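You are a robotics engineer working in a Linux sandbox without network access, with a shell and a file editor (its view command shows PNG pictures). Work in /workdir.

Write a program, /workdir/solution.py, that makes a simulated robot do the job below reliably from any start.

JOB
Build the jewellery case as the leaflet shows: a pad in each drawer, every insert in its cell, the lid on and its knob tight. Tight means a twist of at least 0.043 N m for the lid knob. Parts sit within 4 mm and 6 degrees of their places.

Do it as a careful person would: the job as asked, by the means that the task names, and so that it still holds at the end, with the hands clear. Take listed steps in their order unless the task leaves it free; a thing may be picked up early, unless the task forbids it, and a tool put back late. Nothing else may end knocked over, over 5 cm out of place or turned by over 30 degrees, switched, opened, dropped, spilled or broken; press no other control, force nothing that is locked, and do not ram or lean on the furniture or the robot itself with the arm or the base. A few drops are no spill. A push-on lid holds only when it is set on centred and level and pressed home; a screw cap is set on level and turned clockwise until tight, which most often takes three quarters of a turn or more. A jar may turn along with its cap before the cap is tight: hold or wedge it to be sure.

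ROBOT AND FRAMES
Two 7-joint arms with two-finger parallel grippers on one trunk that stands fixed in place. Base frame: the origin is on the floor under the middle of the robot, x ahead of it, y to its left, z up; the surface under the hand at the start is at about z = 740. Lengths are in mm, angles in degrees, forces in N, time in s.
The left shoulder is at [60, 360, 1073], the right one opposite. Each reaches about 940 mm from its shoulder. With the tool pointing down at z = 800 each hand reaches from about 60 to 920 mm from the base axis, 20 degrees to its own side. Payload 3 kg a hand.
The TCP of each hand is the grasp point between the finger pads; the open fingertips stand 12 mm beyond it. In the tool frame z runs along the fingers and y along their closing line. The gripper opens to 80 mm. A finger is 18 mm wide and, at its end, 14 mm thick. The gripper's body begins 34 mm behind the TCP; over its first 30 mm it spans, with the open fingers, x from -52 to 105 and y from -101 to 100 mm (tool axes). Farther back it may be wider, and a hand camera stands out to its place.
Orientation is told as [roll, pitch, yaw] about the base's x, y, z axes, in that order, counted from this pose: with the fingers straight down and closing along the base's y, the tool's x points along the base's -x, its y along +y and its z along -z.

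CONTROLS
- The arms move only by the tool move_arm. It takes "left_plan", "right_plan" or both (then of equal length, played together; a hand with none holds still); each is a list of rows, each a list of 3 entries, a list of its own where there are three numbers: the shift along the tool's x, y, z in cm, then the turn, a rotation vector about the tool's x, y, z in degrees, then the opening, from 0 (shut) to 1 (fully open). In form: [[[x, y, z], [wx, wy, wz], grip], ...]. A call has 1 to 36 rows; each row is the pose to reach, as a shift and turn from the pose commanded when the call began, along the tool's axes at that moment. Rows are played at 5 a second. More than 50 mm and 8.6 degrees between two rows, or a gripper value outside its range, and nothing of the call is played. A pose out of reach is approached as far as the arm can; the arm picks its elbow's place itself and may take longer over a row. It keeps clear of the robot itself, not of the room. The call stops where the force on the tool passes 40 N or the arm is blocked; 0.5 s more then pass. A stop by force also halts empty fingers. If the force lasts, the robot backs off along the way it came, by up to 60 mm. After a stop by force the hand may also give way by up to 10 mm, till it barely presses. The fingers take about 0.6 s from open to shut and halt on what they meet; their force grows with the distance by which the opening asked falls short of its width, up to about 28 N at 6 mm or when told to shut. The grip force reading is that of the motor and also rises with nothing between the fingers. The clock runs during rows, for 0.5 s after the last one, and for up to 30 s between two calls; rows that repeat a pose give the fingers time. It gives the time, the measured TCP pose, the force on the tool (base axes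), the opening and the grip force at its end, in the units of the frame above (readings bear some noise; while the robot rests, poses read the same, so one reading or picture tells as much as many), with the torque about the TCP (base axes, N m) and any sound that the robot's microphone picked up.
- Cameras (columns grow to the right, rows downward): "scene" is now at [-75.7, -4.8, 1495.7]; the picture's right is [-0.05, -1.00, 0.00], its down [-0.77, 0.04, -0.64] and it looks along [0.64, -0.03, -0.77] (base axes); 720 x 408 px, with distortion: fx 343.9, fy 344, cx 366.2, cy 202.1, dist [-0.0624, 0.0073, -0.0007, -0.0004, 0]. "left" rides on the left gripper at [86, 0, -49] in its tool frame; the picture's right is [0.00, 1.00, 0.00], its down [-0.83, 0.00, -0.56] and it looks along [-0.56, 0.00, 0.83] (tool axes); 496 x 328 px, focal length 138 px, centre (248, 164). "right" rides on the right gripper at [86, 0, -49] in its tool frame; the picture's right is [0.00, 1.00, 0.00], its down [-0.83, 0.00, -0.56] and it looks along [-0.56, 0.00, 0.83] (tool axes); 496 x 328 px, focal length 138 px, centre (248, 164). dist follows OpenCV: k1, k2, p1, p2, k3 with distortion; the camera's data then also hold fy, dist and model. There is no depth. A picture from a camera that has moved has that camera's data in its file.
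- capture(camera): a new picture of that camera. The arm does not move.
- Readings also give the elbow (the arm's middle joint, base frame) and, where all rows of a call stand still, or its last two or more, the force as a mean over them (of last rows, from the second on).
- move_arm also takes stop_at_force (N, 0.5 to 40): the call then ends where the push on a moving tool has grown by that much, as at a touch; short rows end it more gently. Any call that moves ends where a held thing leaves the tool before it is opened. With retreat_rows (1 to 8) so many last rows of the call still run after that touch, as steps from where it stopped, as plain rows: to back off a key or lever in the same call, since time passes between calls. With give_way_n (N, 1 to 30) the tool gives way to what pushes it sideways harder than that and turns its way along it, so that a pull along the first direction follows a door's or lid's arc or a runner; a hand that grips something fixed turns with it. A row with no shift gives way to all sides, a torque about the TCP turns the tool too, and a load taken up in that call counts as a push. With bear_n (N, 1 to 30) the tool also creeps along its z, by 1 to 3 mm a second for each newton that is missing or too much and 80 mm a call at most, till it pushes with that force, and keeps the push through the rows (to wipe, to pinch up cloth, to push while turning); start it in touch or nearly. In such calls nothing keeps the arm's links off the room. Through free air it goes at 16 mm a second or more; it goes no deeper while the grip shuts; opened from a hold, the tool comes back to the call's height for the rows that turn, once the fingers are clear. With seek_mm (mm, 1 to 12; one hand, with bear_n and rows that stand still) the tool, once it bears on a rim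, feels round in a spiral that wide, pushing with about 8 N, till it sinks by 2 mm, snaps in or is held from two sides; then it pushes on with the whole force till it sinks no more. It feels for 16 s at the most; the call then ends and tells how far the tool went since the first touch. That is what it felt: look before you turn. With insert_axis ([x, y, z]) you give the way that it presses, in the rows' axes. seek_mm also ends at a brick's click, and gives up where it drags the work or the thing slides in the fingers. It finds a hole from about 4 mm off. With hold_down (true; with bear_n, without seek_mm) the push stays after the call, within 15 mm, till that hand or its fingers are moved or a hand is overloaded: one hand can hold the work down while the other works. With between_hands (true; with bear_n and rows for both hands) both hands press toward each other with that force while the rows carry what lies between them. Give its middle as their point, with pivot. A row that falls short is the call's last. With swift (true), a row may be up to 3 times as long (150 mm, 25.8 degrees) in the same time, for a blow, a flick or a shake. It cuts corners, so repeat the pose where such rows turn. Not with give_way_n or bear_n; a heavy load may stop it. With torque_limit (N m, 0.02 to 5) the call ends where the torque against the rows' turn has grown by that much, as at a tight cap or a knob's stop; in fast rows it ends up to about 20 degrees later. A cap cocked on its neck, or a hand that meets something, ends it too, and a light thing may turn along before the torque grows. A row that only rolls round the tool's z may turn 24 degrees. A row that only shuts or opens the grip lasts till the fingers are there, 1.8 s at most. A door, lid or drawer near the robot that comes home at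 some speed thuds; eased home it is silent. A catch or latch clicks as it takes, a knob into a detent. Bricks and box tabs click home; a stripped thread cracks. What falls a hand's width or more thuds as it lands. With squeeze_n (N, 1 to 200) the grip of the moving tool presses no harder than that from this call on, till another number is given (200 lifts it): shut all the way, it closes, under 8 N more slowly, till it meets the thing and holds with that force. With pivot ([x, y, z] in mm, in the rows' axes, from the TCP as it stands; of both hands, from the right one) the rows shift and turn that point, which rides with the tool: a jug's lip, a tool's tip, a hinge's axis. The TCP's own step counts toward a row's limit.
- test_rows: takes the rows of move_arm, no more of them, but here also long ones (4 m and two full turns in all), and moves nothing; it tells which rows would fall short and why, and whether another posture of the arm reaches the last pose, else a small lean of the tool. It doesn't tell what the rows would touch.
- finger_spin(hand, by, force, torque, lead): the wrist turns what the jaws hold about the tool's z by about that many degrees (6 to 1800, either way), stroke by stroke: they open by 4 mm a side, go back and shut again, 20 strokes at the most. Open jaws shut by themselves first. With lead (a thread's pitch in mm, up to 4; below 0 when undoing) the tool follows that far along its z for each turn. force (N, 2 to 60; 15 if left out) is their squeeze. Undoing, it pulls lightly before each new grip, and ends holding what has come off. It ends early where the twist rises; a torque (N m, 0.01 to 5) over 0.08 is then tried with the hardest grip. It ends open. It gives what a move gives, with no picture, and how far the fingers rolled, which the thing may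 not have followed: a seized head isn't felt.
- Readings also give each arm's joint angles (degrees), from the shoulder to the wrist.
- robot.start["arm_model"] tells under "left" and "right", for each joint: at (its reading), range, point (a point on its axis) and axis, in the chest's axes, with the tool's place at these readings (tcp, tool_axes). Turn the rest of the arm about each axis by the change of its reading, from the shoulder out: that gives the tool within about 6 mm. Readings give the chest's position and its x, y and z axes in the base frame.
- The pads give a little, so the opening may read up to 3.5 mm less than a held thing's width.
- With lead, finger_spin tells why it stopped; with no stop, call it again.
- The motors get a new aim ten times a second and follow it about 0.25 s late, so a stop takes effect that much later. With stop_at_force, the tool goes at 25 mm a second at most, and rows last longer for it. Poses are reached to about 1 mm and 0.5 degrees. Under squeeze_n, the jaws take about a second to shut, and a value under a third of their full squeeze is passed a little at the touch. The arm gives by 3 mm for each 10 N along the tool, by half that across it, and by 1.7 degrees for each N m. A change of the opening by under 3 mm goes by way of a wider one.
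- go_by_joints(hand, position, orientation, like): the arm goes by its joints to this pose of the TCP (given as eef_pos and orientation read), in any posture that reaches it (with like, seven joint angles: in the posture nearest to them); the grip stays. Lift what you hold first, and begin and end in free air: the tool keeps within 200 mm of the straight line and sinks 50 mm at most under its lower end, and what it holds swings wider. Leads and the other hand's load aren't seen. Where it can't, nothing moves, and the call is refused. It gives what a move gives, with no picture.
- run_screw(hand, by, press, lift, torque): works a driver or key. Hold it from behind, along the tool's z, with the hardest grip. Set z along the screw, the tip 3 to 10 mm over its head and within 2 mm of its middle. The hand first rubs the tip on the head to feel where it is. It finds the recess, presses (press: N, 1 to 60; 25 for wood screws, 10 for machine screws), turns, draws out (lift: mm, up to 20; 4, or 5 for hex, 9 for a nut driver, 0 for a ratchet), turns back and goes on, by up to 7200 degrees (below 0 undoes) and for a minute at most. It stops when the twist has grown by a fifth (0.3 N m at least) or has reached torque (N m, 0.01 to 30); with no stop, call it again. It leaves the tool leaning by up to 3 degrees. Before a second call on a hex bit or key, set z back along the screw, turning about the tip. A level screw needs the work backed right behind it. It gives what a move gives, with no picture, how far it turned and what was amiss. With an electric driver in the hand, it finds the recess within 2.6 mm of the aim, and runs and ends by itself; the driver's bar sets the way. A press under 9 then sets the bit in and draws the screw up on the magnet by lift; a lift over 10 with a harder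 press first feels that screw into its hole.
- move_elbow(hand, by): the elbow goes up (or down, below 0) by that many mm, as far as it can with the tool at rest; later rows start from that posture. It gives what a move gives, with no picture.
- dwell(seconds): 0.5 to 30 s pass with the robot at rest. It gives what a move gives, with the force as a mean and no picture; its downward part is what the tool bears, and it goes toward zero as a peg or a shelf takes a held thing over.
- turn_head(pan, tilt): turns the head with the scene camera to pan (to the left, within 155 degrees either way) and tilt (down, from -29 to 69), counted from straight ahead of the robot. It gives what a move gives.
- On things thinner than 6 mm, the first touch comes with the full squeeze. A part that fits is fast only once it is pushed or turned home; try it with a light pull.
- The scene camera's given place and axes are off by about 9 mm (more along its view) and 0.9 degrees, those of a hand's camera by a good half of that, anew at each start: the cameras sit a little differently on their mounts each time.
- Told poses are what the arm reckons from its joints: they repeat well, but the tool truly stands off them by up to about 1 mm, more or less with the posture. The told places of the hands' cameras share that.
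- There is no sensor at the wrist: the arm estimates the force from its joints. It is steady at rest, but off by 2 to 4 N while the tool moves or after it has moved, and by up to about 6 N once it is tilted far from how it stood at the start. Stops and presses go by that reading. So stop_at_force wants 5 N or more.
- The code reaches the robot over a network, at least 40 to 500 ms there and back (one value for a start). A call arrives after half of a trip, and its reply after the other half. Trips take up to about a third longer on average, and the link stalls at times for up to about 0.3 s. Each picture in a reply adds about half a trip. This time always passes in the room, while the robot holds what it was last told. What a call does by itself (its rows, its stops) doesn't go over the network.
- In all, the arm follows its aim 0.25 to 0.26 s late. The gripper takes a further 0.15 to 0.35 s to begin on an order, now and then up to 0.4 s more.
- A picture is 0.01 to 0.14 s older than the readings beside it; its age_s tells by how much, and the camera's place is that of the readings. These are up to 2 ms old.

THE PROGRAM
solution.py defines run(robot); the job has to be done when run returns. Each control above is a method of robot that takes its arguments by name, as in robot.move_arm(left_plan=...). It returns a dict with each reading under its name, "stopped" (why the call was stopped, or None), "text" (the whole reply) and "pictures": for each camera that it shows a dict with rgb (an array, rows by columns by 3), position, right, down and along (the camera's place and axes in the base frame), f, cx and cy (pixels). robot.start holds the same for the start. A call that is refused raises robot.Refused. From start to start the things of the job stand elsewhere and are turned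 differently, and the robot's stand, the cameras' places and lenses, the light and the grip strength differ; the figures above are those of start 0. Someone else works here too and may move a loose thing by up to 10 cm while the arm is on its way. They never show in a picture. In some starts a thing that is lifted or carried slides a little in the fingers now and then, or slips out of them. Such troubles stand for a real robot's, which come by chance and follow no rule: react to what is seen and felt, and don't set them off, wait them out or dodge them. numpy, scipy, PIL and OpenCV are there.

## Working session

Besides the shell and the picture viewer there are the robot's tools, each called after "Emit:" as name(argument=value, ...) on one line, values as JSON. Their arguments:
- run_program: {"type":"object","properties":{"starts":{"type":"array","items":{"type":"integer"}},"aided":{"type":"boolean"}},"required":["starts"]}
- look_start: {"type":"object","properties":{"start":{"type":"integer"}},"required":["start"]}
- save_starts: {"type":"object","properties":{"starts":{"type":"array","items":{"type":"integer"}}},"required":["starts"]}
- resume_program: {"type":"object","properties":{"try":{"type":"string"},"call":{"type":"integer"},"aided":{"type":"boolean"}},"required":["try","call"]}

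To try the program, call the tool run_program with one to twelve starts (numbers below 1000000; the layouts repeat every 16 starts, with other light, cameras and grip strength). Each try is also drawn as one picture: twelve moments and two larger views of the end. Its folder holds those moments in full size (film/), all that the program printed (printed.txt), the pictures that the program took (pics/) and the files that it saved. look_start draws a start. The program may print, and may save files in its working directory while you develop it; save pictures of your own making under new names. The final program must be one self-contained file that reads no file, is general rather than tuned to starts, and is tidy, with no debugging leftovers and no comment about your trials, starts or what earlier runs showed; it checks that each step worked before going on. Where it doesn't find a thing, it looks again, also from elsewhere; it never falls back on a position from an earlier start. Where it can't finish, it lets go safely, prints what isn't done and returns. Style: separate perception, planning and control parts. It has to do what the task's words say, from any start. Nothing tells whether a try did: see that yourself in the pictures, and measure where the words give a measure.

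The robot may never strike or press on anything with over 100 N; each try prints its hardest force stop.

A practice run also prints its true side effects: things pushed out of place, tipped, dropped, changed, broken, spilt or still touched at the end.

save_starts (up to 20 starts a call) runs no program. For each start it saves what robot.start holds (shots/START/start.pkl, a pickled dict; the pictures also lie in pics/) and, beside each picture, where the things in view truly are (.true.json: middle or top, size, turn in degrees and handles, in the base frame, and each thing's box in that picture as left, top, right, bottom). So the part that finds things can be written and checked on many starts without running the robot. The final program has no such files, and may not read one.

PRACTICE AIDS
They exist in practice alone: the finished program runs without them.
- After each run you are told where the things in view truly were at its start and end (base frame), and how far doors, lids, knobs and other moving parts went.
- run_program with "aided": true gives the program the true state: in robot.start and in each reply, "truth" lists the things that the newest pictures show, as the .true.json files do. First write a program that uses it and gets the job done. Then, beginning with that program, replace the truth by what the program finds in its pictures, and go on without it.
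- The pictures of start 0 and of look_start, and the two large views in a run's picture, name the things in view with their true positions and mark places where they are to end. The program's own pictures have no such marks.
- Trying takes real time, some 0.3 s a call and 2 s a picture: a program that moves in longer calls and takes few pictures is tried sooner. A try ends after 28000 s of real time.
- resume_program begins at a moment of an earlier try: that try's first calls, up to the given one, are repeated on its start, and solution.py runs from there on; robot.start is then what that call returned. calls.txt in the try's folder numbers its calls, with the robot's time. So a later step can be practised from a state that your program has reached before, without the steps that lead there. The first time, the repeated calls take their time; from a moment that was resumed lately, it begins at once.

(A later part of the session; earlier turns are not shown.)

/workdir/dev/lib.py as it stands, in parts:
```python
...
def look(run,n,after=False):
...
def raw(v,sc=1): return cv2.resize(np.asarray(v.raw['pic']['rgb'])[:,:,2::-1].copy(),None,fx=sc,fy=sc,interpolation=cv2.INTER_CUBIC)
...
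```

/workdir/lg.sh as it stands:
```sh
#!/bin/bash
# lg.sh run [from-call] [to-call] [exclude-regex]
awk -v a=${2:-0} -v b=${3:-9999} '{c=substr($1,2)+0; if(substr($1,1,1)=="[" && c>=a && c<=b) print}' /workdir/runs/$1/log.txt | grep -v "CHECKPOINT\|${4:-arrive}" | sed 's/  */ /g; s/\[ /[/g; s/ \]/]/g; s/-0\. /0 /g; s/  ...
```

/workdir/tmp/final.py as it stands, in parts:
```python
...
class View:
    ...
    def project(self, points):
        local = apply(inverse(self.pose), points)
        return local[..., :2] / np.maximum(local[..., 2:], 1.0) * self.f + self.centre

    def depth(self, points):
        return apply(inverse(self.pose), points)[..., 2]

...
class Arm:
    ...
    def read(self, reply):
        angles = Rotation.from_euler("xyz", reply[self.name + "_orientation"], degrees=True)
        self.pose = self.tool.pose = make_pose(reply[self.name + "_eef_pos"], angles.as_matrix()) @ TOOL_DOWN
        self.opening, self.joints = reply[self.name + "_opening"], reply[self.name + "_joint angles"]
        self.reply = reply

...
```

View /workdir/tmp/o.png

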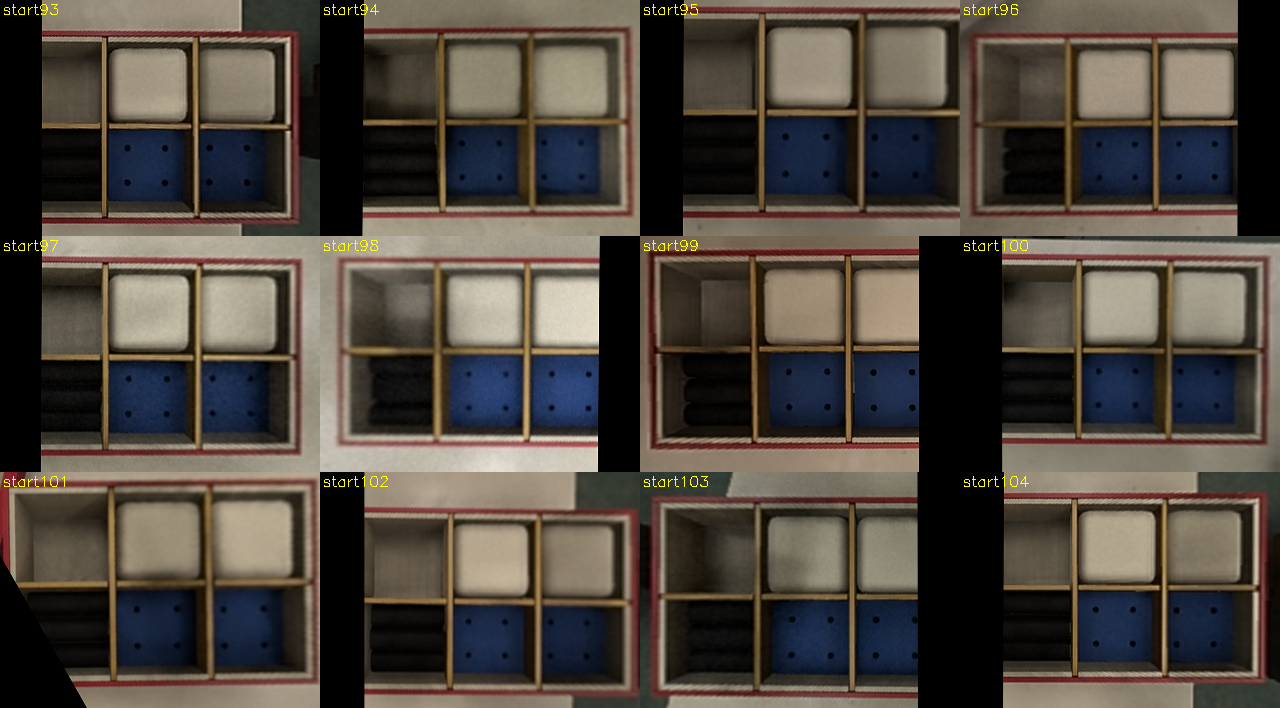

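```bash
cd /workdir && export W=220; ./lg.sh 032_start100 286 300 "arrive"; echo; ./lg.sh 032_start103 72 90 "arrive\|JOINTS"; echo; ./lg.sh 032_start93 108 122 "arrive\|JOINTS"; echo; ./lg.sh 032_start95 362 380 "arrive\|JOINTS"; echo; ./lg.sh 032_start98 330 340 "arrive"; ./lg.sh 032_start98 370 460 "arrive\|JOINTS"; grep -h -B3 -A2 seek runs/032_start93/log.txt | cut -c1-200
```

```text
287 JOINTS left (-16,32,48,124,-39,39,-119)
287 measure case 0.85 [-0.17 -0.01 0.01 0 0 0.31] v49
292 feel [0 0 -44.5] [-0.3 -0.2 -29.6] [-1.1 0.5 -0.7] True
293 STOPPED stopped in row 8 (left hand): it sank and bears again, or is held from two sides; the commanded pose is now the measured one
293 seek [521. 56.5 804.9] [-0.3 0.9 1.9] (left joints allow a turn about the tool's z of: [100.0, -300.0],the left tool went since the first touch: [0.2, 0.5, -9.2],stopped in row 8 (left hand): it sank and bears again,
293 short 3.60
297 feel [0. 0 -38.59] [-0.2 -0.5 -35.2] [-1.5 -0.1 1.1] True
297 excess short divider 0.39
298 fill a short divider (0.00,left,[633.87 272.62 745.])
300 JOINTS left (-32,19,60,139,-31,34,-125)
300 standing case 0.95 [0.02 0.38 0 0 0 -0.5] v50

72 fill a pad in a drawer None
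72 aside drawer pad (3.97,left,[805. 305.])
75 standing drawer pad 1.00 [0.41 -0.46 0 0 0 -0.47] v16
77 feel [-0.77 -0.31 -17.67] [-1. -0.5 -17.9] [-0.1 -1.4 -1.] False
78 grip drawer pad 0.00 45.00 29.60
79 pick failed
80 fill a pad in a drawer None
80 aside drawer pad (4.24,left,[805. 305.])
82 standing drawer pad 0.05 [-1.71 0.02 0 0 0 3.47] v17
82 search drawer pad ([908.32 262.59 740.])

108 standing drawer 0.98 [0.66 -0.06 0 0 0 -0.13] v20
110 standing drawer pad 1.00 [-0.02 0.04 0 0 0 0.07] v21
112 feel [-0.14 0.38 -15.2] [0.5 1. -14.7] [-1. -0.5 -0.4] False
113 grip drawer pad 0.00 45.00 15.00
114 pick failed
115 fill a pad in a drawer (0.87,left,[804.96 304.98 740.])
117 standing drawer 0.97 [0.1 -0.01 0 0 0 0.02] v22
117 search drawer pad ([874.84 365.61 740.])
117 fill a pad in a drawer None
117 aside drawer pad (3.47,left,[805. 335.])
120 standing drawer pad 0.84 [0.29 0.8 0 0 0 0.32] v23
122 feel [0.03 -0.8 -17.45] [-0.4 -0.7 -17.4] [-2.2 -0.8 0.3] False

363 standing case 0.89 [0.45 -0.74 0 0 0 0.04] v59
363 search watch pillow ()
365 standing stud pad 1.00 [-0.39 -0.25 0 0 0 -0.09] v60
367 feel [-0.39 0.25 -15.4] [-1.2 0.5 -15.5] [-0.8 -1.3 0.3] False
368 grip stud pad 0.00 45.70 25.60
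369 pick failed
370 fill a stud pad (0.00,right,[512.11 -394.35 740.])
373 standing case 0.97 [0.36 -0.01 0 0 0 -0.03] v61
373 search watch pillow ([589.12 -157.49 740.])
373 search watch pillow ([483.99 -154.15 740.])
375 standing stud pad 0.00 [0. 0 0 0 0 0.] v62
375 search stud pad ([571.31 -356.23 740.])

330 feel [0 0 -36.] [-0.2 -0.3 -35.8] [-1.1 -1.3 1.4] False
331 feel [-9.1 -0.1 -0.] [-8.7 0.3 0.4] [1.2 -0.6 -0.3] False
333 fill a ring roll (0.12,right,[765.8 -392.84 740.])
335 travel failed (6.26,0.60) (34.30,42.20,6.30,85.50,-5.00,52.50,40.80) (right joints allow a turn about the tool's z of: [100.0, -270.0])
337 JOINTS right (34,43,6,84,-5,52,40)
337 standing case 0.97 [-1.09 -1. 0 0 0 0.46] v54
340 JOINTS right (-29,39,30,101,-26,45,-154)
340 standing ring roll 1.00 [0.57 0.02 0 0 0 -3.18] v55
371 feel [0.57 -0.46 -15.9] [1.6 -1.2 -14.9] [-0.7 1.1 0.6] False
372 grip ring roll 47.70 48.10 39.00
373 STOPPED stopped in row 9 (right hand): the held thing left the tool; the commanded pose is now the measured one
374 DROPPED ring roll [446.4 -434.28 775.3] 0.00
374 SETBACK the ring roll slipped out of the fingers
383 fallen 38.22 1.00 ([444.71 -443.75 748.35],0.00)
391 fallen 67.84 0.91 ([444.27 -444.04 748.35],0.00)
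391 fill a ring roll (1.00,right,[444.27 -444.04 740.])
392 wound (40.90,45.30,-79.40,109.60,48.40,69.30,34.60)
393 unwound right (-10.10,14.20,-16.50,112.90,4.90,53.70,61.50)
397 standing case 0.97 [-0.07 0.08 0 0 0 -0.04] v68
400 standing ring roll 1.00 [-0.09 -0.64 0 0 0 0.12] v69
402 feel [-0.19 0.47 -15.9] [-0.1 0.6 -15.] [-0.6 0.9 1.3] False
403 grip ring roll 47.70 48.10 39.60
406 measure case 0.82 [0.08 0.57 0.02 0 0 0.08] v70
409 feel [0 0 -11.88] [0. 0.6 -11.8] [0.1 0.8 1.4] False
409 short 0.08
413 feel [0. 0 -38.48] [0. -0.2 -29.] [-0.3 0.5 3.3] True
414 feel [0. 0 -9.48] [0.1 0.1 -0.1] [-1.4 1.2 1.7] True
414 excess ring roll 6.38
424 fallen 2.81 0.45 ([556.22 87.36 806.65],90.98)
433 fallen 6.63 0.61 ([552.51 92.47 791.27],2.42)
441 fallen 5.82 0.23 ([551.71 94.3 797.89],121.78)
449 fallen 3.72 1.00 ([552.13 92.32 791.08],87.45)
457 fallen 2.78 0.25 ([548.39 93.9 802.57],90.00)
[277 543] arrive [0.89 0.22 0.45]
[278 545] arrive [0.39 0.22 0.34]
[279 548] feel [ -0.   -0.  -44.2] [ -0.7  -0.3 -24.2] [-1.1 -0.5  0.7] True
[280 566] seek [541.2 -19.6 816.8] [-6.1  1.  10.3] (left joints allow a turn about the tool's z of: [100.0, -290.0],the left tool went since the first touch: [2.7, 2.2, -4.0])
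[281 566] short 12.80
[281 566] CHECKPOINT
```

```bash
cd /workdir && export W=200; ./lg.sh 032_start98 457 490 "arrive"; ./lg.sh 032_start98 410 460 | grep -c JOINTS; ls runs/032_start93 | grep state | tr '\n' ' '; ./lg.sh 032_start93 262 345 "arrive\|JOINTS"; cat tmp/rw.py
```

```text
457 JOINTS left (28,22,-2,123,1,34,67)
457 fallen 2.78 0.25 ([548.39 93.9 802.57],90.00)
459 JOINTS left (25,-14,-5,156,-2,38,79)
461 JOINTS left (35,-6,-17,147,-3,38,-37)
463 JOINTS left (30,-20,-24,160,-13,39,-40)
465 JOINTS left (50,-5,-39,145,-6,39,-157)
465 fallen 4.26 0.59 ([550.45 91.9 790.97],169.53)
467 JOINTS left (57,20,-27,129,17,33,-170)
469 JOINTS left (75,37,-44,112,37,45,-64)
471 JOINTS left (75,32,-46,120,35,41,-67)
473 JOINTS left (87,46,-63,119,55,51,32)
473 fallen 8.86 0.54 ([553.18 94.32 797.97],65.83)
477 feel [0. 0 -39.28] [-0.3 0.3 -37.5] [-0.9 -1.3 1.1] True
477 excess ring roll -1.22
478 fill a stud pad (0.00,right,[474.59 -118.53 740.])
479 wound (39.70,40.10,-76.00,110.30,43.30,65.70,1.80)
480 unwound left (-7.30,14.30,-19.50,112.80,6.00,53.90,25.90)
483 JOINTS right (28,34,16,99,-12,46,-40)
483 standing case 0.91 [0.03 -0.41 0 0 0 -0.07] v99
485 JOINTS right (23,18,8,132,-5,29,-14)
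485 standing stud pad 1.00 [-0.57 0.1 0 0 0 -0.23] v100
487 feel [-0.85 -0.3 -15.3] [-1.7 -0.6 -15.5] [0.7 0.9 -0.2] False
488 grip stud pad 45.30 45.70 39.00
490 JOINTS right (25,33,14,108,-12,38,-43)
490 measure case 0.84 [0.3 -0.16 0 0 0 0.05] v101
21
state106.pkl state115.pkl state117.pkl state127.pkl state146.pkl state155.pkl state169.pkl state185.pkl state194.pkl state208.pkl state224.pkl state23.pkl state233.pkl state246.pkl state262.pkl state281.pkl state286.pkl state303.pkl state306.pkl state32.pkl state325.pkl state342.pkl state363.pkl state389.pkl state409.pkl state41.pkl state418.pkl state437.pkl state453.pkl state470.pkl state491.pkl state502.pkl state524.pkl state53.pkl state533.pkl state556.pkl state582.pkl state76.pkl state96.pkl 262 standing case 0.91 [-0.11 -0.1 0 0 0 0.08] v44
262 out -0.50
262 fill the long divider (0.00,left,[711.48 460.64 745.])
264 standing case 0.92 [-0.41 0.24 0 0 0 0.11] v45
267 measure rack 0.90 [0.15 0.04 0 0 0 0.13] v46
267 measure long divider 1.00 [0 0.07 0 -0.01 0 0.05] v46
269 feel [0.04 -0.53 -20.7] [0.4 -0.9 -19.8] [-0.5 0 0.7] False
270 grip long divider 1.90 2.40 19.90
273 measure case 0.97 [-0.36 0 0 0 0 -0.] v47
279 feel [0 0 -44.2] [-0.7 -0.3 -24.2] [-1.1 -0.5 0.7] True
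280 seek [541.2 -19.6 816.8] [-6.1 1. 10.3] (left joints allow a turn about the tool's z of: [100.0, -290.0],the left tool went since the first touch: [2.7, 2.2, -4.0])
281 short 12.80
284 feel [-0.73 -0.44 -25.8] [-0.5 -0.8 -23.9] [-1.7 -2.2 2.9] False
295 fallen 81.01 0.93 ([609.49 139.78 753.24],4.46)
303 fallen 90.86 0.82 ([609.63 139.13 754.],0.00)
303 fill the long divider (0.00,left,[609.63 139.13 740.])
306 standing case 0.93 [-10.31 -6.06 0 0 0 -0.78] v56
306 fill the long divider (1.00,left,[609.63 139.13 740.])
308 standing case 0.90 [-0.11 0.22 0 0 0 0.02] v57
311 standing long divider 1.00 [0 -0.54 0 0 0 0.2] v58
313 feel [0.1 -0.03 -21.4] [0.4 0.1 -20.9] [-1.4 -0.8 0.1] False
314 grip long divider 1.90 2.40 19.90
317 measure case 0.89 [-0.57 0.29 0.01 0 0 -0.06] v59
320 feel [0 0 -43.69] [-0.4 -0.5 -40.3] [-0.9 -1.5 1.2] True
320 short 0.39
324 feel [0. 0 -38.19] [1. -0.4 -33.8] [-0.9 -1.3 -0.5] True
324 excess long divider 1.39
325 fill a short divider (0.00,left,[716.57 429.09 745.])
327 standing case 0.91 [0.36 -0.27 0 0 0 0.02] v60
329 measure rack 0.90 [-0.6 -0.25 0 0 0 0.23] v61
329 measure short divider 0.00 [-0.04 0.17 0 -0.02 0 -0.17] v61
331 feel [-0.82 -0.26 -21.9] [-1.5 -0.9 -21.8] [-0.8 -0.4 -0.1] False
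332 grip short divider 1.90 2.40 19.90
335 measure case 0.88 [-0.12 -0.13 0 0 0 0.11] v62
337 feel [0 0 -44.56] [0.2 -0.6 -41.] [-1.1 -1.9 0.5] True
337 short 0.56
341 feel [0. 0 -38.49] [1. -0.3 -34.1] [-1.2 -1.3 1.2] True
341 excess short divider 1.39
342 fill a short divider (0.00,left,[721.16 397.17 745.])
344 standing case 0.96 [0.08 -0.02 0 0 0 -0.11] v63
exec(open('/workdir/dev/lib.py').read())
ims=[]
for a in sys.argv[2:]:
    run,n=a.split(':'); v,th=look(run,int(n)); im=raw(v,2)[:560,96:896].copy(); cv2.putText(im,a,(5,25),0,0.8,(0,255,255),2); ims.append(im)
c=int(sys.argv[1]); w=min(800,1920//c); sheet(ims,'/workdir/tmp/o.png',c,w,int(w*.7))
```

```bash
cd /workdir && cat src/36_fallen.py
```

```text
def relief(bodies, grid, ground):
    """The height of the ground, and of the convex bodies on it, over each cell of the grid."""
    heights = np.zeros(grid.x.shape, np.float32)
    for corners in sorted(bodies, key=lambda corners: corners[:, 2].max()):
        grid.paint(heights, corners, float(corners[:, 2].max()))
    return np.maximum(heights, ground.heights if grid is WHOLE_TABLE else ground.heights[WHOLE_TABLE.cells(np.dstack([grid.x, grid.y]))])


class Patch:
    """A patch of the table with the known things on it."""

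    def __init__(self, grid, known, ground):
        self.grid, self.known, self.ground = grid, known, ground
        bodies = [apply(thing.pose, solid.vertices) for thing in known for solid in thing.shape.solids]
        self.floor = cv2.erode(relief(bodies, grid, ground), np.ones((2, 2), np.uint8))

    def under(self, points):
        return self.floor[self.grid.cells(points)]

    def find(self, shape, views, least=0.1):
        """The thing of that shape that stands on the bare table here, in a list; it is empty if there is none."""
        allowed = self.ground.room_at(np.dstack([self.grid.x, self.grid.y])) > 5
        return find([shape], views, self.grid, allowed, self.known, least)

    def sight(self, view, colour):
        """For each pixel: how far the known things leave the sight free for a new thing of that colour, and whether it ends off the table."""
        rows, columns = np.mgrid[0:view.height:2, 0:view.width:2] + 0.5
        pixels = np.c_[columns.ravel(), rows.ravel()]
        depth, colours = view.first_hits(pixels, self.known + view.hand)
        unclear = (colours == colour) | (colours == "hand")
        afield = (colours == "table") & (self.ground.room_at(view.on_plane(pixels, TABLE_Z)) < 1)

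        def image(values):
            return cv2.resize(values.reshape(rows.shape).astype(np.float32), (view.width, view.height), interpolation=cv2.INTER_NEAREST)

        return image(depth.clip(0, 2000)) * (1 - cv2.dilate(image(unclear), np.ones((5, 5), np.uint8))), image(afield)

    def climb(self, rating, body, turns, centres):
        """Takes a swarm of poses for a body's points uphill by random steps, from coarse to fine. Returns the best, with their scores.

        rating(blur) gives a function that scores the poses. A body that sinks into the known things loses."""
        random, arms = np.random.default_rng(0), np.sqrt(body.var(axis=0).sum() - body.var(axis=0))

        def scores(rate, turns, centres):
            axes = turns.as_matrix()
            points = body @ axes.transpose(0, 2, 1) + centres[:, None]
            return rate(axes, centres, points) - 2 * soft(self.under(points) - points[..., 2], 1, 5).mean(axis=1)

        for blur, step in ((3, 7), (1.5, 3.5), (0.7, 1.8), (0.4, 0.9)):
            rate = rating(blur)
            best = scores(rate, turns, centres)
            for _ in range(24):
                twists = Rotation.from_rotvec(0.35 * step / arms * random.normal(size=centres.shape))
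                trial = turns * twists, centres + step / 2 * random.normal(size=centres.shape)
                score = scores(rate, *trial)
                better = (score > best)[:, None]
                turns = Rotation.from_quat(np.where(better, trial[0].as_quat(), turns.as_quat()))
                centres, best = np.where(better, trial[1], centres), np.maximum(score, best)
            order = np.argsort(-best)[:len(best) // 2]
            turns, centres, best = turns[order], centres[order], best[order]
        return [(score, make_pose(centre, axes)) for score, centre, axes in zip(best, centres, turns.as_matrix())]


class Hull:
    """The space over a patch, with how much the views agree that something new of one colour fills each cell."""

    def __init__(self, colour, views, patch):
        grid = patch.grid
        self.patch, self.low, self.cell = patch, np.r_[grid.low, TABLE_Z - 2 * grid.cell], grid.cell
        levels = np.arange(self.low[2], TABLE_Z + 115, grid.cell)
        points = np.stack(np.broadcast_arrays(grid.x[..., None], grid.y[..., None], levels), axis=-1)
        flat, total, seen = points.reshape(len(points), -1, 3), 0.0, 0.0
        for view in views:
            free, afield = patch.sight(view, colour)
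            evidence, pixels = np.minimum(2.5 * view.layer(colour) - 1.5, 1 - 0.8 * afield).astype(np.float32), view.project(flat)
            weight = view.holds(pixels, 1) * (view.depth(flat) < sample(free, pixels))
            total, seen = total + weight * sample(evidence, pixels), seen + weight
        self.fill = (total / np.maximum(seen, 0.7 * len(views))).reshape(points.shape[:3]).astype(np.float32)
        self.above = levels > patch.floor[..., None] - grid.cell

    def lumps(self, count):
        """The cells of the largest filled lumps, as points."""
        labels, _ = ndimage.label((self.fill > 0.35) & self.above)
        sizes = np.bincount(labels.ravel())[1:]
        return [np.argwhere(labels == label + 1) * self.cell + self.low for label in np.argsort(-sizes)[:count] if sizes[label] > 15]

    def rating(self, blur):
        fill = ndimage.gaussian_filter(self.fill, blur)

        def rate(_, centres, points):
            filled = ndimage.map_coordinates(fill, ((points - self.low) / self.cell).reshape(-1, 3).T, order=1, cval=-1)
            return filled.reshape(len(points), -1).mean(axis=1) - centres[:, 2] / 150

        return rate

    def poses(self, shape, lump, count):
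        """Distinct poses near a lump at which the shape lies best and lowest within the filled space."""
        random = np.random.default_rng(0)
        solids = [solid.vertices for solid in shape.solids if solid.colour == shape.colour]
        body = np.array([random.dirichlet((1, 1)) @ random.choice(solids[k % len(solids)], 2) for k in range(96)]) - shape.middle
        swarm = 1600 if shape.radius > 45 else 700
        leans = Rotation.from_rotvec(np.radians(18) * random.normal(size=(swarm, 3))) * Rotation.from_euler("z", random.uniform(0, 7, (swarm, 1)))
        turns = leans if shape in (CASE, LID, DRAWER) else Rotation.random(swarm, random_state=random)
        centres, found = random.choice(lump, swarm) - turns.apply(random.choice(body, swarm)), []
        for _, frame_at_middle in self.patch.climb(self.rating, body, turns, centres):
            pose = frame_at_middle @ shift(*-shape.middle)
            if len(found) < count and all(mismatch(shape, pose, other) > 4 for other in found):
                found.append(pose)
        return found


def face_points(axis):
    """On the pillow's face that looks along an axis: 16 points round its rim, the same a step inward, and 9 within."""
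    (a, b, depth), steps = np.roll(PILLOW.size / 2, -axis - 1), (-0.66, -0.22, 0.22, 0.66)
    rims = [[(side * (a - inset), b * step) for side in (-1, 1) for step in steps]
            + [(a * step, side * (b - inset)) for side in (-1, 1) for step in steps] for inset in (1.4, 2.4)]
    flat = np.array(rims[0] + rims[1] + list(itertools.product((7 - a, 0, a - 7), (7 - b, 0, b - 7))))
    return np.roll(np.c_[flat, np.full(len(flat), depth - 3)], axis + 1, axis=1)


class PillowSearch:
    """Looks over a patch for a pillow. It has the table's colour, so only the faint rims of its lit faces give it away."""

    FACES = np.array([face_points(axis) for axis in range(3)])
    BODY = np.array(list(itertools.product(*[(-1, -0.5, 0, 0.5, 1)] * 2, (-1, 1)))) * (PILLOW.size / 2 - 2.5)

    def __init__(self, views, patch):
        self.views, self.patch = views, patch
        self.sights = [patch.sight(view, PILLOW.colour)[0] for view in views]
        self.clues = [self._clues(view) for view in views]

    @staticmethod
    def _clues(view):
        """For each pixel: the direction to the lighter side of an edge there, and how little it looks like a lit face."""
        light = np.log(cv2.GaussianBlur(view.image.mean(axis=2), (0, 0), 1.0) + 0.05)
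        slope = np.dstack([cv2.Scharr(light, cv2.CV_32F, *d, scale=1 / 32) for d in ((1, 0), (0, 1))])
        strength = np.linalg.norm(slope, axis=2) + 1e-6
        ridge = soft(strength - cv2.GaussianBlur(strength.clip(0, 0.06), (0, 0), 2.5), 0.002, 0.016)
        ridge *= soft(strength / cv2.dilate(strength, np.ones((3, 3))), 0.5, 0.9)
        unlike = np.max([*view.colours.values(), soft(-view.brightness, -0.8, -0.5), soft(strength, 0.05, 0.12)], axis=0)
        return np.dstack([slope * (ridge / strength)[..., None], unlike]).astype(np.float32)

    def rating(self, blur):
        blurred = [np.dstack([cv2.GaussianBlur(clues[..., :2], (0, 0), 1.3 * blur) * (0.8 + 0.7 * blur), clues[..., 2]]) for clues in self.clues]

        def rate(axes, centres, _):
            faces = (self.FACES * np.sign(axes[:, 2])[..., None, None]) @ axes.transpose(0, 2, 1)[:, None] + centres[:, None, None]
            faces, light, total, seen = faces.reshape(len(axes), -1, 3), soft(np.abs(axes[:, 2]), 0.35, 0.8), 0.0, 0.0
            for view, clues, sight in zip(self.views, blurred, self.sights):
                pixels = view.project(faces)
                shown = view.holds(pixels, 2) * (view.depth(faces) < sample(sight, pixels) + 3)
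                values, pixels = (array.reshape(len(axes), 3, 41, -1) for array in (sample(clues, pixels) * shown[..., None], pixels))
                inward = pixels[:, :, 16:32] - pixels[:, :, :16]
                agreement = (values[:, :, :16, :2] * inward).sum(axis=3) / (np.linalg.norm(inward, axis=3) + 1e-6)
                total += np.maximum(agreement, -0.3 * agreement).mean(axis=2) - values[:, :, 32:, 2].mean(axis=2)
                seen += shown.reshape(len(axes), 3, 41).mean(axis=2)
            return (total / np.maximum(seen, 0.8 * len(self.views)) * light).sum(axis=1) / light.sum(axis=1) ** 0.7

        return rate

    def result(self, least):
        """The pose that the views bear out best, or None if it scores less than that."""
        grid, random, count = self.patch.grid, np.random.default_rng(0), 24000
        lying = Rotation.from_euler("z", random.uniform(0, 7, (count, 1))) * Rotation.create_group("O")[random.integers(24, size=count)]
        turns = Rotation.from_rotvec(random.normal(size=(count, 3)) * random.choice((0, 0.4), (count, 1))) * lying
        centres = np.c_[random.uniform(grid.low + 25, grid.high - 25, (count, 2)), np.zeros(count)]
        points = self.BODY @ turns.as_matrix().transpose(0, 2, 1) + centres[:, None]
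        lifts = np.sort(self.patch.under(points) - points[..., 2], axis=1)[np.arange(count), random.choice((-1, -12), count)] + 2
        centres[:, 2], points = lifts, points + lifts[:, None, None] * UP
        best = np.argsort(-self.rating(3)(turns.as_matrix(), centres, points))[:1200]
        score, frame_at_middle = self.patch.climb(self.rating, self.BODY, turns[best], centres[best])[0]
        note("fallen", score, frame_at_middle[:3, 3], tilt_of(frame_at_middle))
        return min((frame_at_middle @ turn(x=flip) @ shift(*-PILLOW.middle) for flip in (0, 180)), key=tilt_of) if score > least else None


def mismatch(shape, first, second):
    """How far apart the outlines of a shape at two poses lie."""
    directions = Rotation.create_group("I").apply(UP)
    reaches = [(apply(pose, shape.vertices) @ directions.T).max(axis=0) for pose in (first, second)]
    return np.abs(reaches[0] - reaches[1]).max()


def about_middle(shape, x=0.0, y=0.0, z=0.0):
    return shift(*shape.middle) @ turn(x, y, z) @ shift(*-shape.middle)


def resting(shape, pose, level=TABLE_Z):
    """The pose, let down or lifted till the shape just touches that level."""
    return raised(pose, level - apply(pose, shape.vertices)[:, 2].min())


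def levelled(shape, pose):
    """The nearest pose at which one of a shape's axes is plumb."""
    axis = np.abs(pose[2, :3]).argmax()
    plumb = pose[:3, axis] * np.sign(pose[2, axis])
    centre = shift(*apply(pose, shape.middle))
    return centre @ make_pose(rotation=Rotation.align_vectors([UP], [plumb])[0].as_matrix()) @ inverse(centre) @ pose


def facing(pose, before):
    """The pose or its half turn, whichever faces more as the other one does."""
    return pose @ turn(z=180 * (abs(wrap(yaw_of(pose) - yaw_of(before))) > 90))


def stands_on_table(thing):
    upright = standing(*thing.centre[:2], TABLE_Z, yaw_of(thing.pose))
    return tilt_of(thing.pose) < 20 and mismatch(thing.shape, thing.pose, upright) < (5 if thing.shape is PILLOW else 2.8)


def lies_flat(thing):
    """Whether a thing is a divider that lies on its face on the table."""
    return thing.shape in DIVIDERS and apply(thing.pose, thing.shape.vertices)[:, 2].max() < TABLE_Z + 5


LOOK_ALIKES = {ROLL: [(90, 0, 0), (180, 0, 0), (270, 0, 0)], STUD_PAD: [(0, 0, 90)], KNOB: [(180, 0, 0)], DRAWER: [(0, 0, 180)]}
MARKS = {STUD_PAD: [(x, y, STUD_PAD.height) for x in (-12, 12) for y in (-11, 11)],
         LONG_DIVIDER: [(x, 0, z) for x in (-SLOT_X, SLOT_X) for z in (19, 23)], SHORT_DIVIDER: [(0, 0, z) for z in (5, 7, 9)]}


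def marks_shown(shape, pose, views):
    """How plainly the views show the holes or notches of a shape at that pose."""
    marks, offsets = np.array(MARKS[shape]), np.arange(-7, 7.1, 0.5)
    contrasts, weights = [0.2], [0.1]
    for view in views:
        eye = apply(inverse(pose), view.pose[:3, 3]) - marks.mean(axis=0)
        colours = sample(view.image, view.project(apply(pose, marks[:, None] + offsets[:, None] * (1, 0, 0))))
        around = np.median(colours, axis=1, keepdims=True)
        contrast = np.linalg.norm(colours - around, axis=2) / np.linalg.norm(around, axis=2)
        contrasts.append(np.median(contrast[:, np.abs(offsets) < 3].max(axis=1)))
        weights.append(soft((eye[2] if shape is STUD_PAD else abs(eye[1])) / np.linalg.norm(eye), 0.3, 0.6) * (120 / np.linalg.norm(eye)) ** 2)
    return np.average(contrasts, weights=weights)


class Search:
    """Looks over a patch of the table for a thing that may lie any way up, on the table or on the known things."""

    def __init__(self, shape, views, patch):
        self.shape, self.views, self.patch, self.known = shape, views, patch, patch.known

    def usual_poses(self):
        """Where the shape seems to stand on the table or, if it is a divider, to lie flat."""
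        shape, rest = self.shape, np.eye(4)
        if shape in DIVIDERS:
            rest = resting(shape, about_middle(shape, 90), 0)
            shape = Shape("flat divider", [Solid(apply(rest, shape.vertices), shape.colour)], shape.colour)
        return [thing.pose @ rest for thing in self.patch.find(shape, self.views)]

    def fit(self, pose, lying):
        """Fits the shape to the edges, freely or on the level. Returns the evidence for it, its support and the thing."""
        thing = Thing(self.shape, pose)
        chosen, freedom = best_views(thing, self.views, 3), np.array((6, 6, 0, 0, 0, 12) if lying else (6, 6, 6, 12, 12, 12), float)
        if not chosen:
            return -np.inf, 0.0, thing
        share = fit_pose(thing, chosen, freedom, self.known, (4, 2.5, 1.5), inverse(pose) @ shift(*thing.centre))
        weights = np.concatenate([Edges(view, thing, self.known).search(2).robust_weights(1.2) for view in chosen])
        sunk = max(0.0, TABLE_Z - 1 - apply(thing.pose, self.shape.vertices)[:, 2].min())
        likelihood = (1 + 0.25 * lying) * (1 + 0.12 * (self.shape is ROLL) * thing.pose[2, 2]) / (1 + sunk / 5)
        return (weights - 0.25).sum() * likelihood, share, thing

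    def fits(self, pose):
        """The free fit from a pose, and the fits on each of the levels that lie close under it."""
        level_pose = levelled(self.shape, pose)
        inner = apply(level_pose, self.shape.middle + np.array(list(itertools.product(np.linspace(-0.35, 0.35, 7), repeat=3))) * self.shape.size)
        under, bottom = self.patch.under(inner), apply(level_pose, self.shape.vertices)[:, 2].min()
        levels = [level for level in {np.quantile(under, 0.5, method="lower"), under.max()} if abs(level - bottom) < 14]
        return [self.fit(pose, False)] + [self.fit(resting(self.shape, level_pose, level), True) for level in levels]

    def result(self, guesses=()):
        """The pose that the views bear out best, or None."""
        shape, trials = self.shape, [self.fit(pose, True) for pose in self.usual_poses()]
        hull = Hull(shape.colour, self.views, self.patch)
        guesses = [*guesses, *(pose for lump in hull.lumps(3) for pose in hull.poses(shape, lump, 3))]
        trials += [trial for pose in guesses for trial in self.fits(pose)]
        for _, _, thing in sorted(trials, key=lambda trial: -trial[0])[:2]:
            for angles in [(0, 0, 0)] + LOOK_ALIKES.get(shape, []):
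                trials += self.fits(thing.pose @ about_middle(shape, *angles))
        evidence, share, thing = max(trials, key=lambda trial: trial[0], default=(0, 0, None))
        note("fallen", evidence, share, thing and (thing.centre, tilt_of(thing.pose)))
        return self.right_way_up(thing) if evidence > 3 and share > 0.3 else None

    def right_way_up(self, thing):
        """Chooses among the poses that have the same outline."""
        shape, pose = self.shape, thing.pose
        if shape is KNOB:
            return pose @ turn(z=np.degrees(np.arctan2(-pose[2, 0], pose[2, 1])))
        poses = [pose, pose @ about_middle(shape, 180)]
        if shape in MARKS:
            return max(poses, key=lambda pose: marks_shown(shape, pose, best_views(thing, self.views, 3)))
        return min(poses, key=tilt_of) if shape is PAD else pose
```

```bash
cd /workdir && cat > tmp/zoom.py <<'EOF'
exec(open('/workdir/dev/lib.py').read())
run=sys.argv[1]; spot=np.array(eval(sys.argv[2]),float); tiles=[]
for n in sys.argv[3:]:
    v,th=look(run,int(n)); c=v.project(spot[None])[0]; r=int(138*55/v.depth(spot[None])[0]); im=np.asarray(v.raw['pic']['rgb'])[:,:,2::-1].astype(np.float32)
    t=cv2.getRectSubPix(im,(2*r,2*r),tuple(map(float,c))); t=(255*(t/255).clip(0)**0.55).astype(np.uint8)
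    t=cv2.resize(t,(320,320),interpolation=cv2.INTER_CUBIC); cv2.putText(t,n,(2,14),0,0.5,(0,255,255),1); tiles.append(t)
tiles+=[np.zeros_like(tiles[0])]*(-len(tiles)%4)
cv2.imwrite('/workdir/tmp/o.png',np.vstack([np.hstack(tiles[i:i+4]) for i in range(0,len(tiles),4)]))
EOF
python tmp/zoom.py 032_start98 "(560,97,795)" 68 75 76 77 78 83 84 85 86 96 97 99
```

```text
(no output)
```

View /workdir/tmp/o.png

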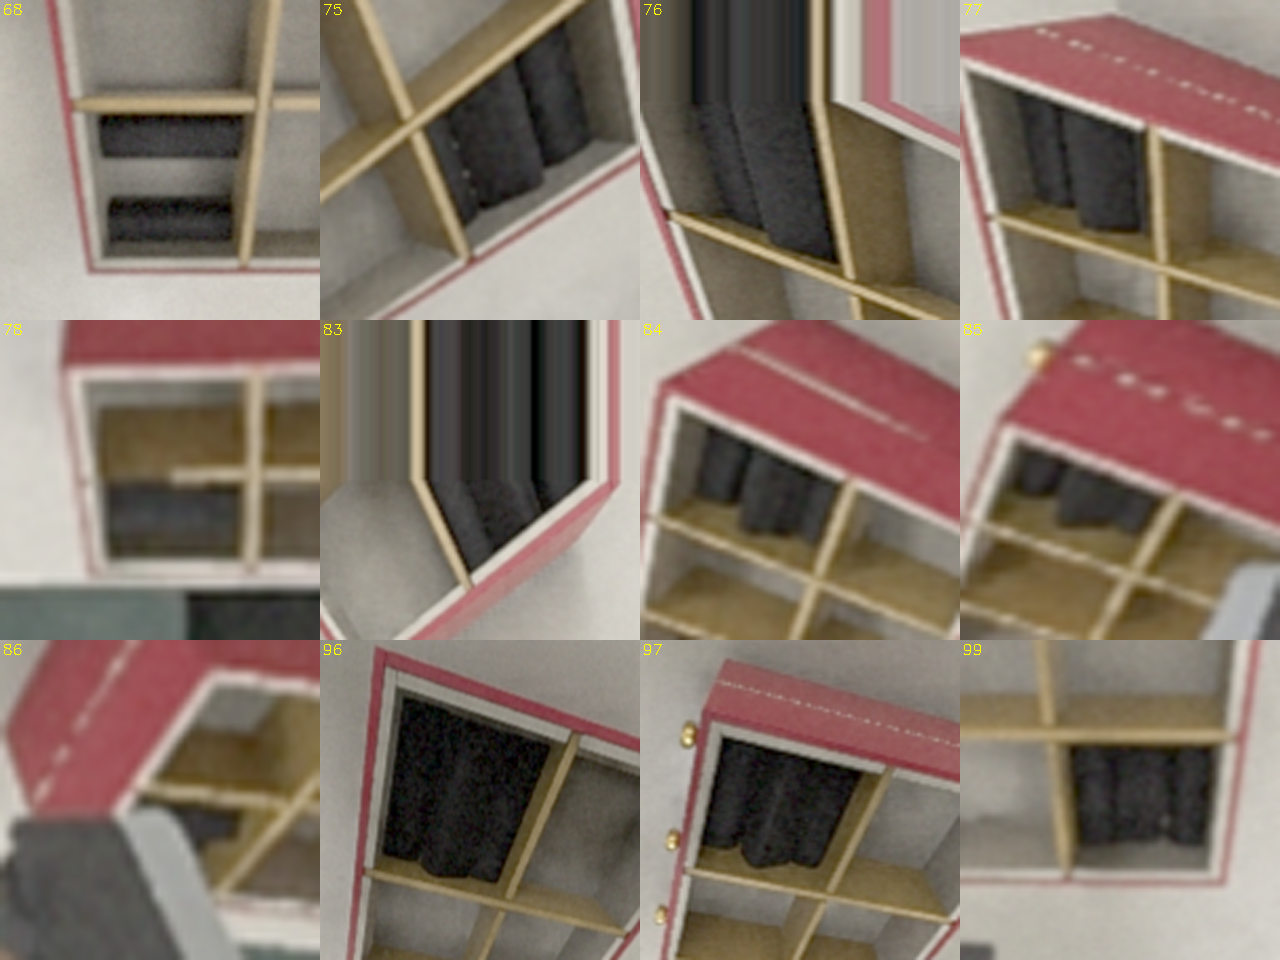

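```bash
cd /workdir && grep -h "TRUE.*divider" runs/*/log.txt | wc -l; grep "TRUE.*divider" runs/02[0-9]*/log.txt runs/01[4-9]*/log.txt | sed 's/  */ /g; s/runs.//; s/.log.txt//' | cut -c1-130 | tail -60
```

```text
200
028_start77:[283 612] TRUE long divider tool-axes [-0.63 0.21 0.6 ] yaw 0.50 tilt 0
028_start77:[302 655] TRUE short divider tool-axes [-0.89 0.14 -0.11] yaw 0.30 tilt 0
028_start77:[321 695] TRUE short divider tool-axes [-1.38 -0.42 0.26] yaw 0.30 tilt 0
028_start78:[275 588] TRUE long divider tool-axes [-0.13 -0.48 -0.1 ] yaw 0.30 tilt 0
028_start78:[294 627] TRUE short divider tool-axes [ 0.65 -0.16 0. ] yaw 0.00 tilt 0
028_start78:[310 656] TRUE short divider tool-axes [0.22 0.11 0.1 ] yaw -0.10 tilt 0
028_start79:[257 571] TRUE long divider tool-axes [ 0.23 0.31 -0.2 ] yaw -0.10 tilt 0
028_start79:[277 617] TRUE short divider tool-axes [ 0.29 -0.02 -0. ] yaw -0.40 tilt 0
028_start79:[296 659] TRUE short divider tool-axes [-0.47 0.43 -0.3 ] yaw 0.10 tilt 0
028_start80:[249 500] TRUE long divider tool-axes [-0.65 0.11 -0.1 ] yaw 0.50 tilt 0
028_start80:[270 544] TRUE short divider tool-axes [ 0.67 -0.07 0.3 ] yaw -0.10 tilt 0
028_start80:[287 579] TRUE short divider tool-axes [ 0.8 -0.2 0.23] yaw -0.50 tilt 0
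015_start1:[174 346] TRUE long divider tool-axes [-0.37 0.3 -0.4 ] yaw -0.40 tilt 1
015_start1:[177 349] TRUE long divider tool-axes [-0.26 -0.64 -0.7 ] yaw -0.19 tilt 0
015_start1:[190 376] TRUE short divider tool-axes [-0.36 -0.48 0.47] yaw 0.00 tilt 0
015_start1:[193 379] TRUE short divider tool-axes [-0.95 0.02 -0.14] yaw 0.09 tilt 0
015_start1:[206 405] TRUE short divider tool-axes [-0.79 -0.09 0.13] yaw -0.00 tilt 0
015_start1:[209 409] TRUE short divider tool-axes [-0.89 0.12 0.1 ] yaw 0.08 tilt 0
015_start4:[237 491] TRUE long divider tool-axes [-0.36 -0.57 -0.3 ] yaw 0.40 tilt 0
015_start4:[240 495] TRUE long divider tool-axes [-0.44 0.06 -0.1 ] yaw 0.47 tilt 0
015_start4:[255 526] TRUE short divider tool-axes [0.36 0.45 0.27] yaw 0.50 tilt 0
015_start4:[258 530] TRUE short divider tool-axes [ 0.26 -0.41 0.06] yaw 0.47 tilt 0
015_start4:[270 554] TRUE short divider tool-axes [0.52 0.07 0.19] yaw 0.10 tilt 0
015_start4:[273 558] TRUE short divider tool-axes [-0.92 0.24 0.43] yaw 0.15 tilt 0
015_start7:[223 501] TRUE long divider tool-axes [-0.1 0.75 3.6 ] yaw 0.10 tilt 0
015_start7:[226 505] TRUE long divider tool-axes [-0.91 0.31 3.2 ] yaw -0.63 tilt 0
015_start7:[232 534] TRUE long divider tool-axes [-0.99 1.35 2.69] yaw -0.06 tilt 0
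015_start7:[235 538] TRUE long divider tool-axes [-0.13 1.11 3.2 ] yaw -0.41 tilt 1
015_start7:[242 570] TRUE long divider tool-axes [-0.65 0.96 2.59] yaw 0.11 tilt 0
015_start7:[245 574] TRUE long divider tool-axes [-1.07 0.49 2.4 ] yaw 0.12 tilt 1
015_start8:[219 464] TRUE long divider tool-axes [-0.32 -0.05 0.1 ] yaw 0.00 tilt 0
015_start8:[222 468] TRUE long divider tool-axes [-0.27 -0.41 0.1 ] yaw 0.03 tilt 0
015_start8:[238 505] TRUE short divider tool-axes [ 1.39 -0.15 0.03] yaw 0.30 tilt 0
015_start8:[241 509] TRUE short divider tool-axes [-0.02 -0.51 0.1 ] yaw 0.30 tilt 0
015_start8:[256 543] TRUE short divider tool-axes [0.31 0.15 0.23] yaw 0.10 tilt 1
015_start8:[259 547] TRUE short divider tool-axes [ 0.66 -0.04 0.06] yaw 0.29 tilt 0
017_start19:[236 476] TRUE long divider tool-axes [-0.31 0.44 -0.3 ] yaw 0.50 tilt 0
017_start19:[254 515] TRUE short divider tool-axes [-0.86 0.54 -0.14] yaw -0.20 tilt 0
017_start19:[268 541] TRUE short divider tool-axes [-0.94 0.23 0.54] yaw 0.10 tilt 0
018_start23:[244 566] TRUE long divider tool-axes [-0.05 0. 0.1 ] yaw 0.30 tilt 0
018_start23:[259 603] TRUE short divider tool-axes [ 0.49 -0.03 0.37] yaw 0.40 tilt 0
018_start23:[274 636] TRUE short divider tool-axes [ 0.51 -0.36 0.13] yaw 0.10 tilt 0
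018_start24:[232 542] TRUE long divider tool-axes [ 0.06 -0.38 0.1 ] yaw -0.00 tilt 0
018_start24:[248 582] TRUE short divider tool-axes [0.92 0.09 0.26] yaw 0.10 tilt 0
018_start24:[262 615] TRUE short divider tool-axes [ 0.19 -0.35 -0.66] yaw -0.10 tilt 0
018_start27:[254 578] TRUE long divider tool-axes [-0.23 -0.12 0.1 ] yaw -0.20 tilt 0
018_start27:[267 610] TRUE short divider tool-axes [-0.54 0.27 0.53] yaw -0.30 tilt 0
018_start27:[282 643] TRUE short divider tool-axes [ 0.3 -0.03 -0.3 ] yaw 0.20 tilt 0
019_start16:[249 498] TRUE long divider tool-axes [ 0.16 0.47 -0.1 ] yaw 0.20 tilt 0
019_start16:[263 530] TRUE short divider tool-axes [0.74 0.97 0.53] yaw 0.20 tilt 1
019_start16:[281 567] TRUE short divider tool-axes [ 0.04 -0.06 0.14] yaw -0.30 tilt 1
019_start21:[239 563] TRUE long divider tool-axes [-0.56 0.66 0.2 ] yaw -0.40 tilt 0
019_start21:[256 606] TRUE short divider tool-axes [0.01 0.29 0.16] yaw -0.40 tilt 0
019_start21:[271 643] TRUE short divider tool-axes [0.46 0.3 0.5 ] yaw 0.10 tilt 0
019_start22:[233 453] TRUE long divider tool-axes [0.07 0.54 0.7 ] yaw -0.20 tilt 0
019_start22:[249 490] TRUE short divider tool-axes [-0.05 -0.41 0.11] yaw 0.10 tilt 0
019_start22:[267 526] TRUE short divider tool-axes [ 0.11 -0.2 -0.63] yaw 0.00 tilt 0
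019_start30:[275 589] TRUE long divider tool-axes [0.65 0.36 0.49] yaw 0.40 tilt 0
019_start30:[292 624] TRUE short divider tool-axes [0.32 0.78 0.4 ] yaw -0.10 tilt 0
019_start30:[306 651] TRUE short divider tool-axes [0.48 0.55 3.4 ] yaw -0.40 tilt 4
```

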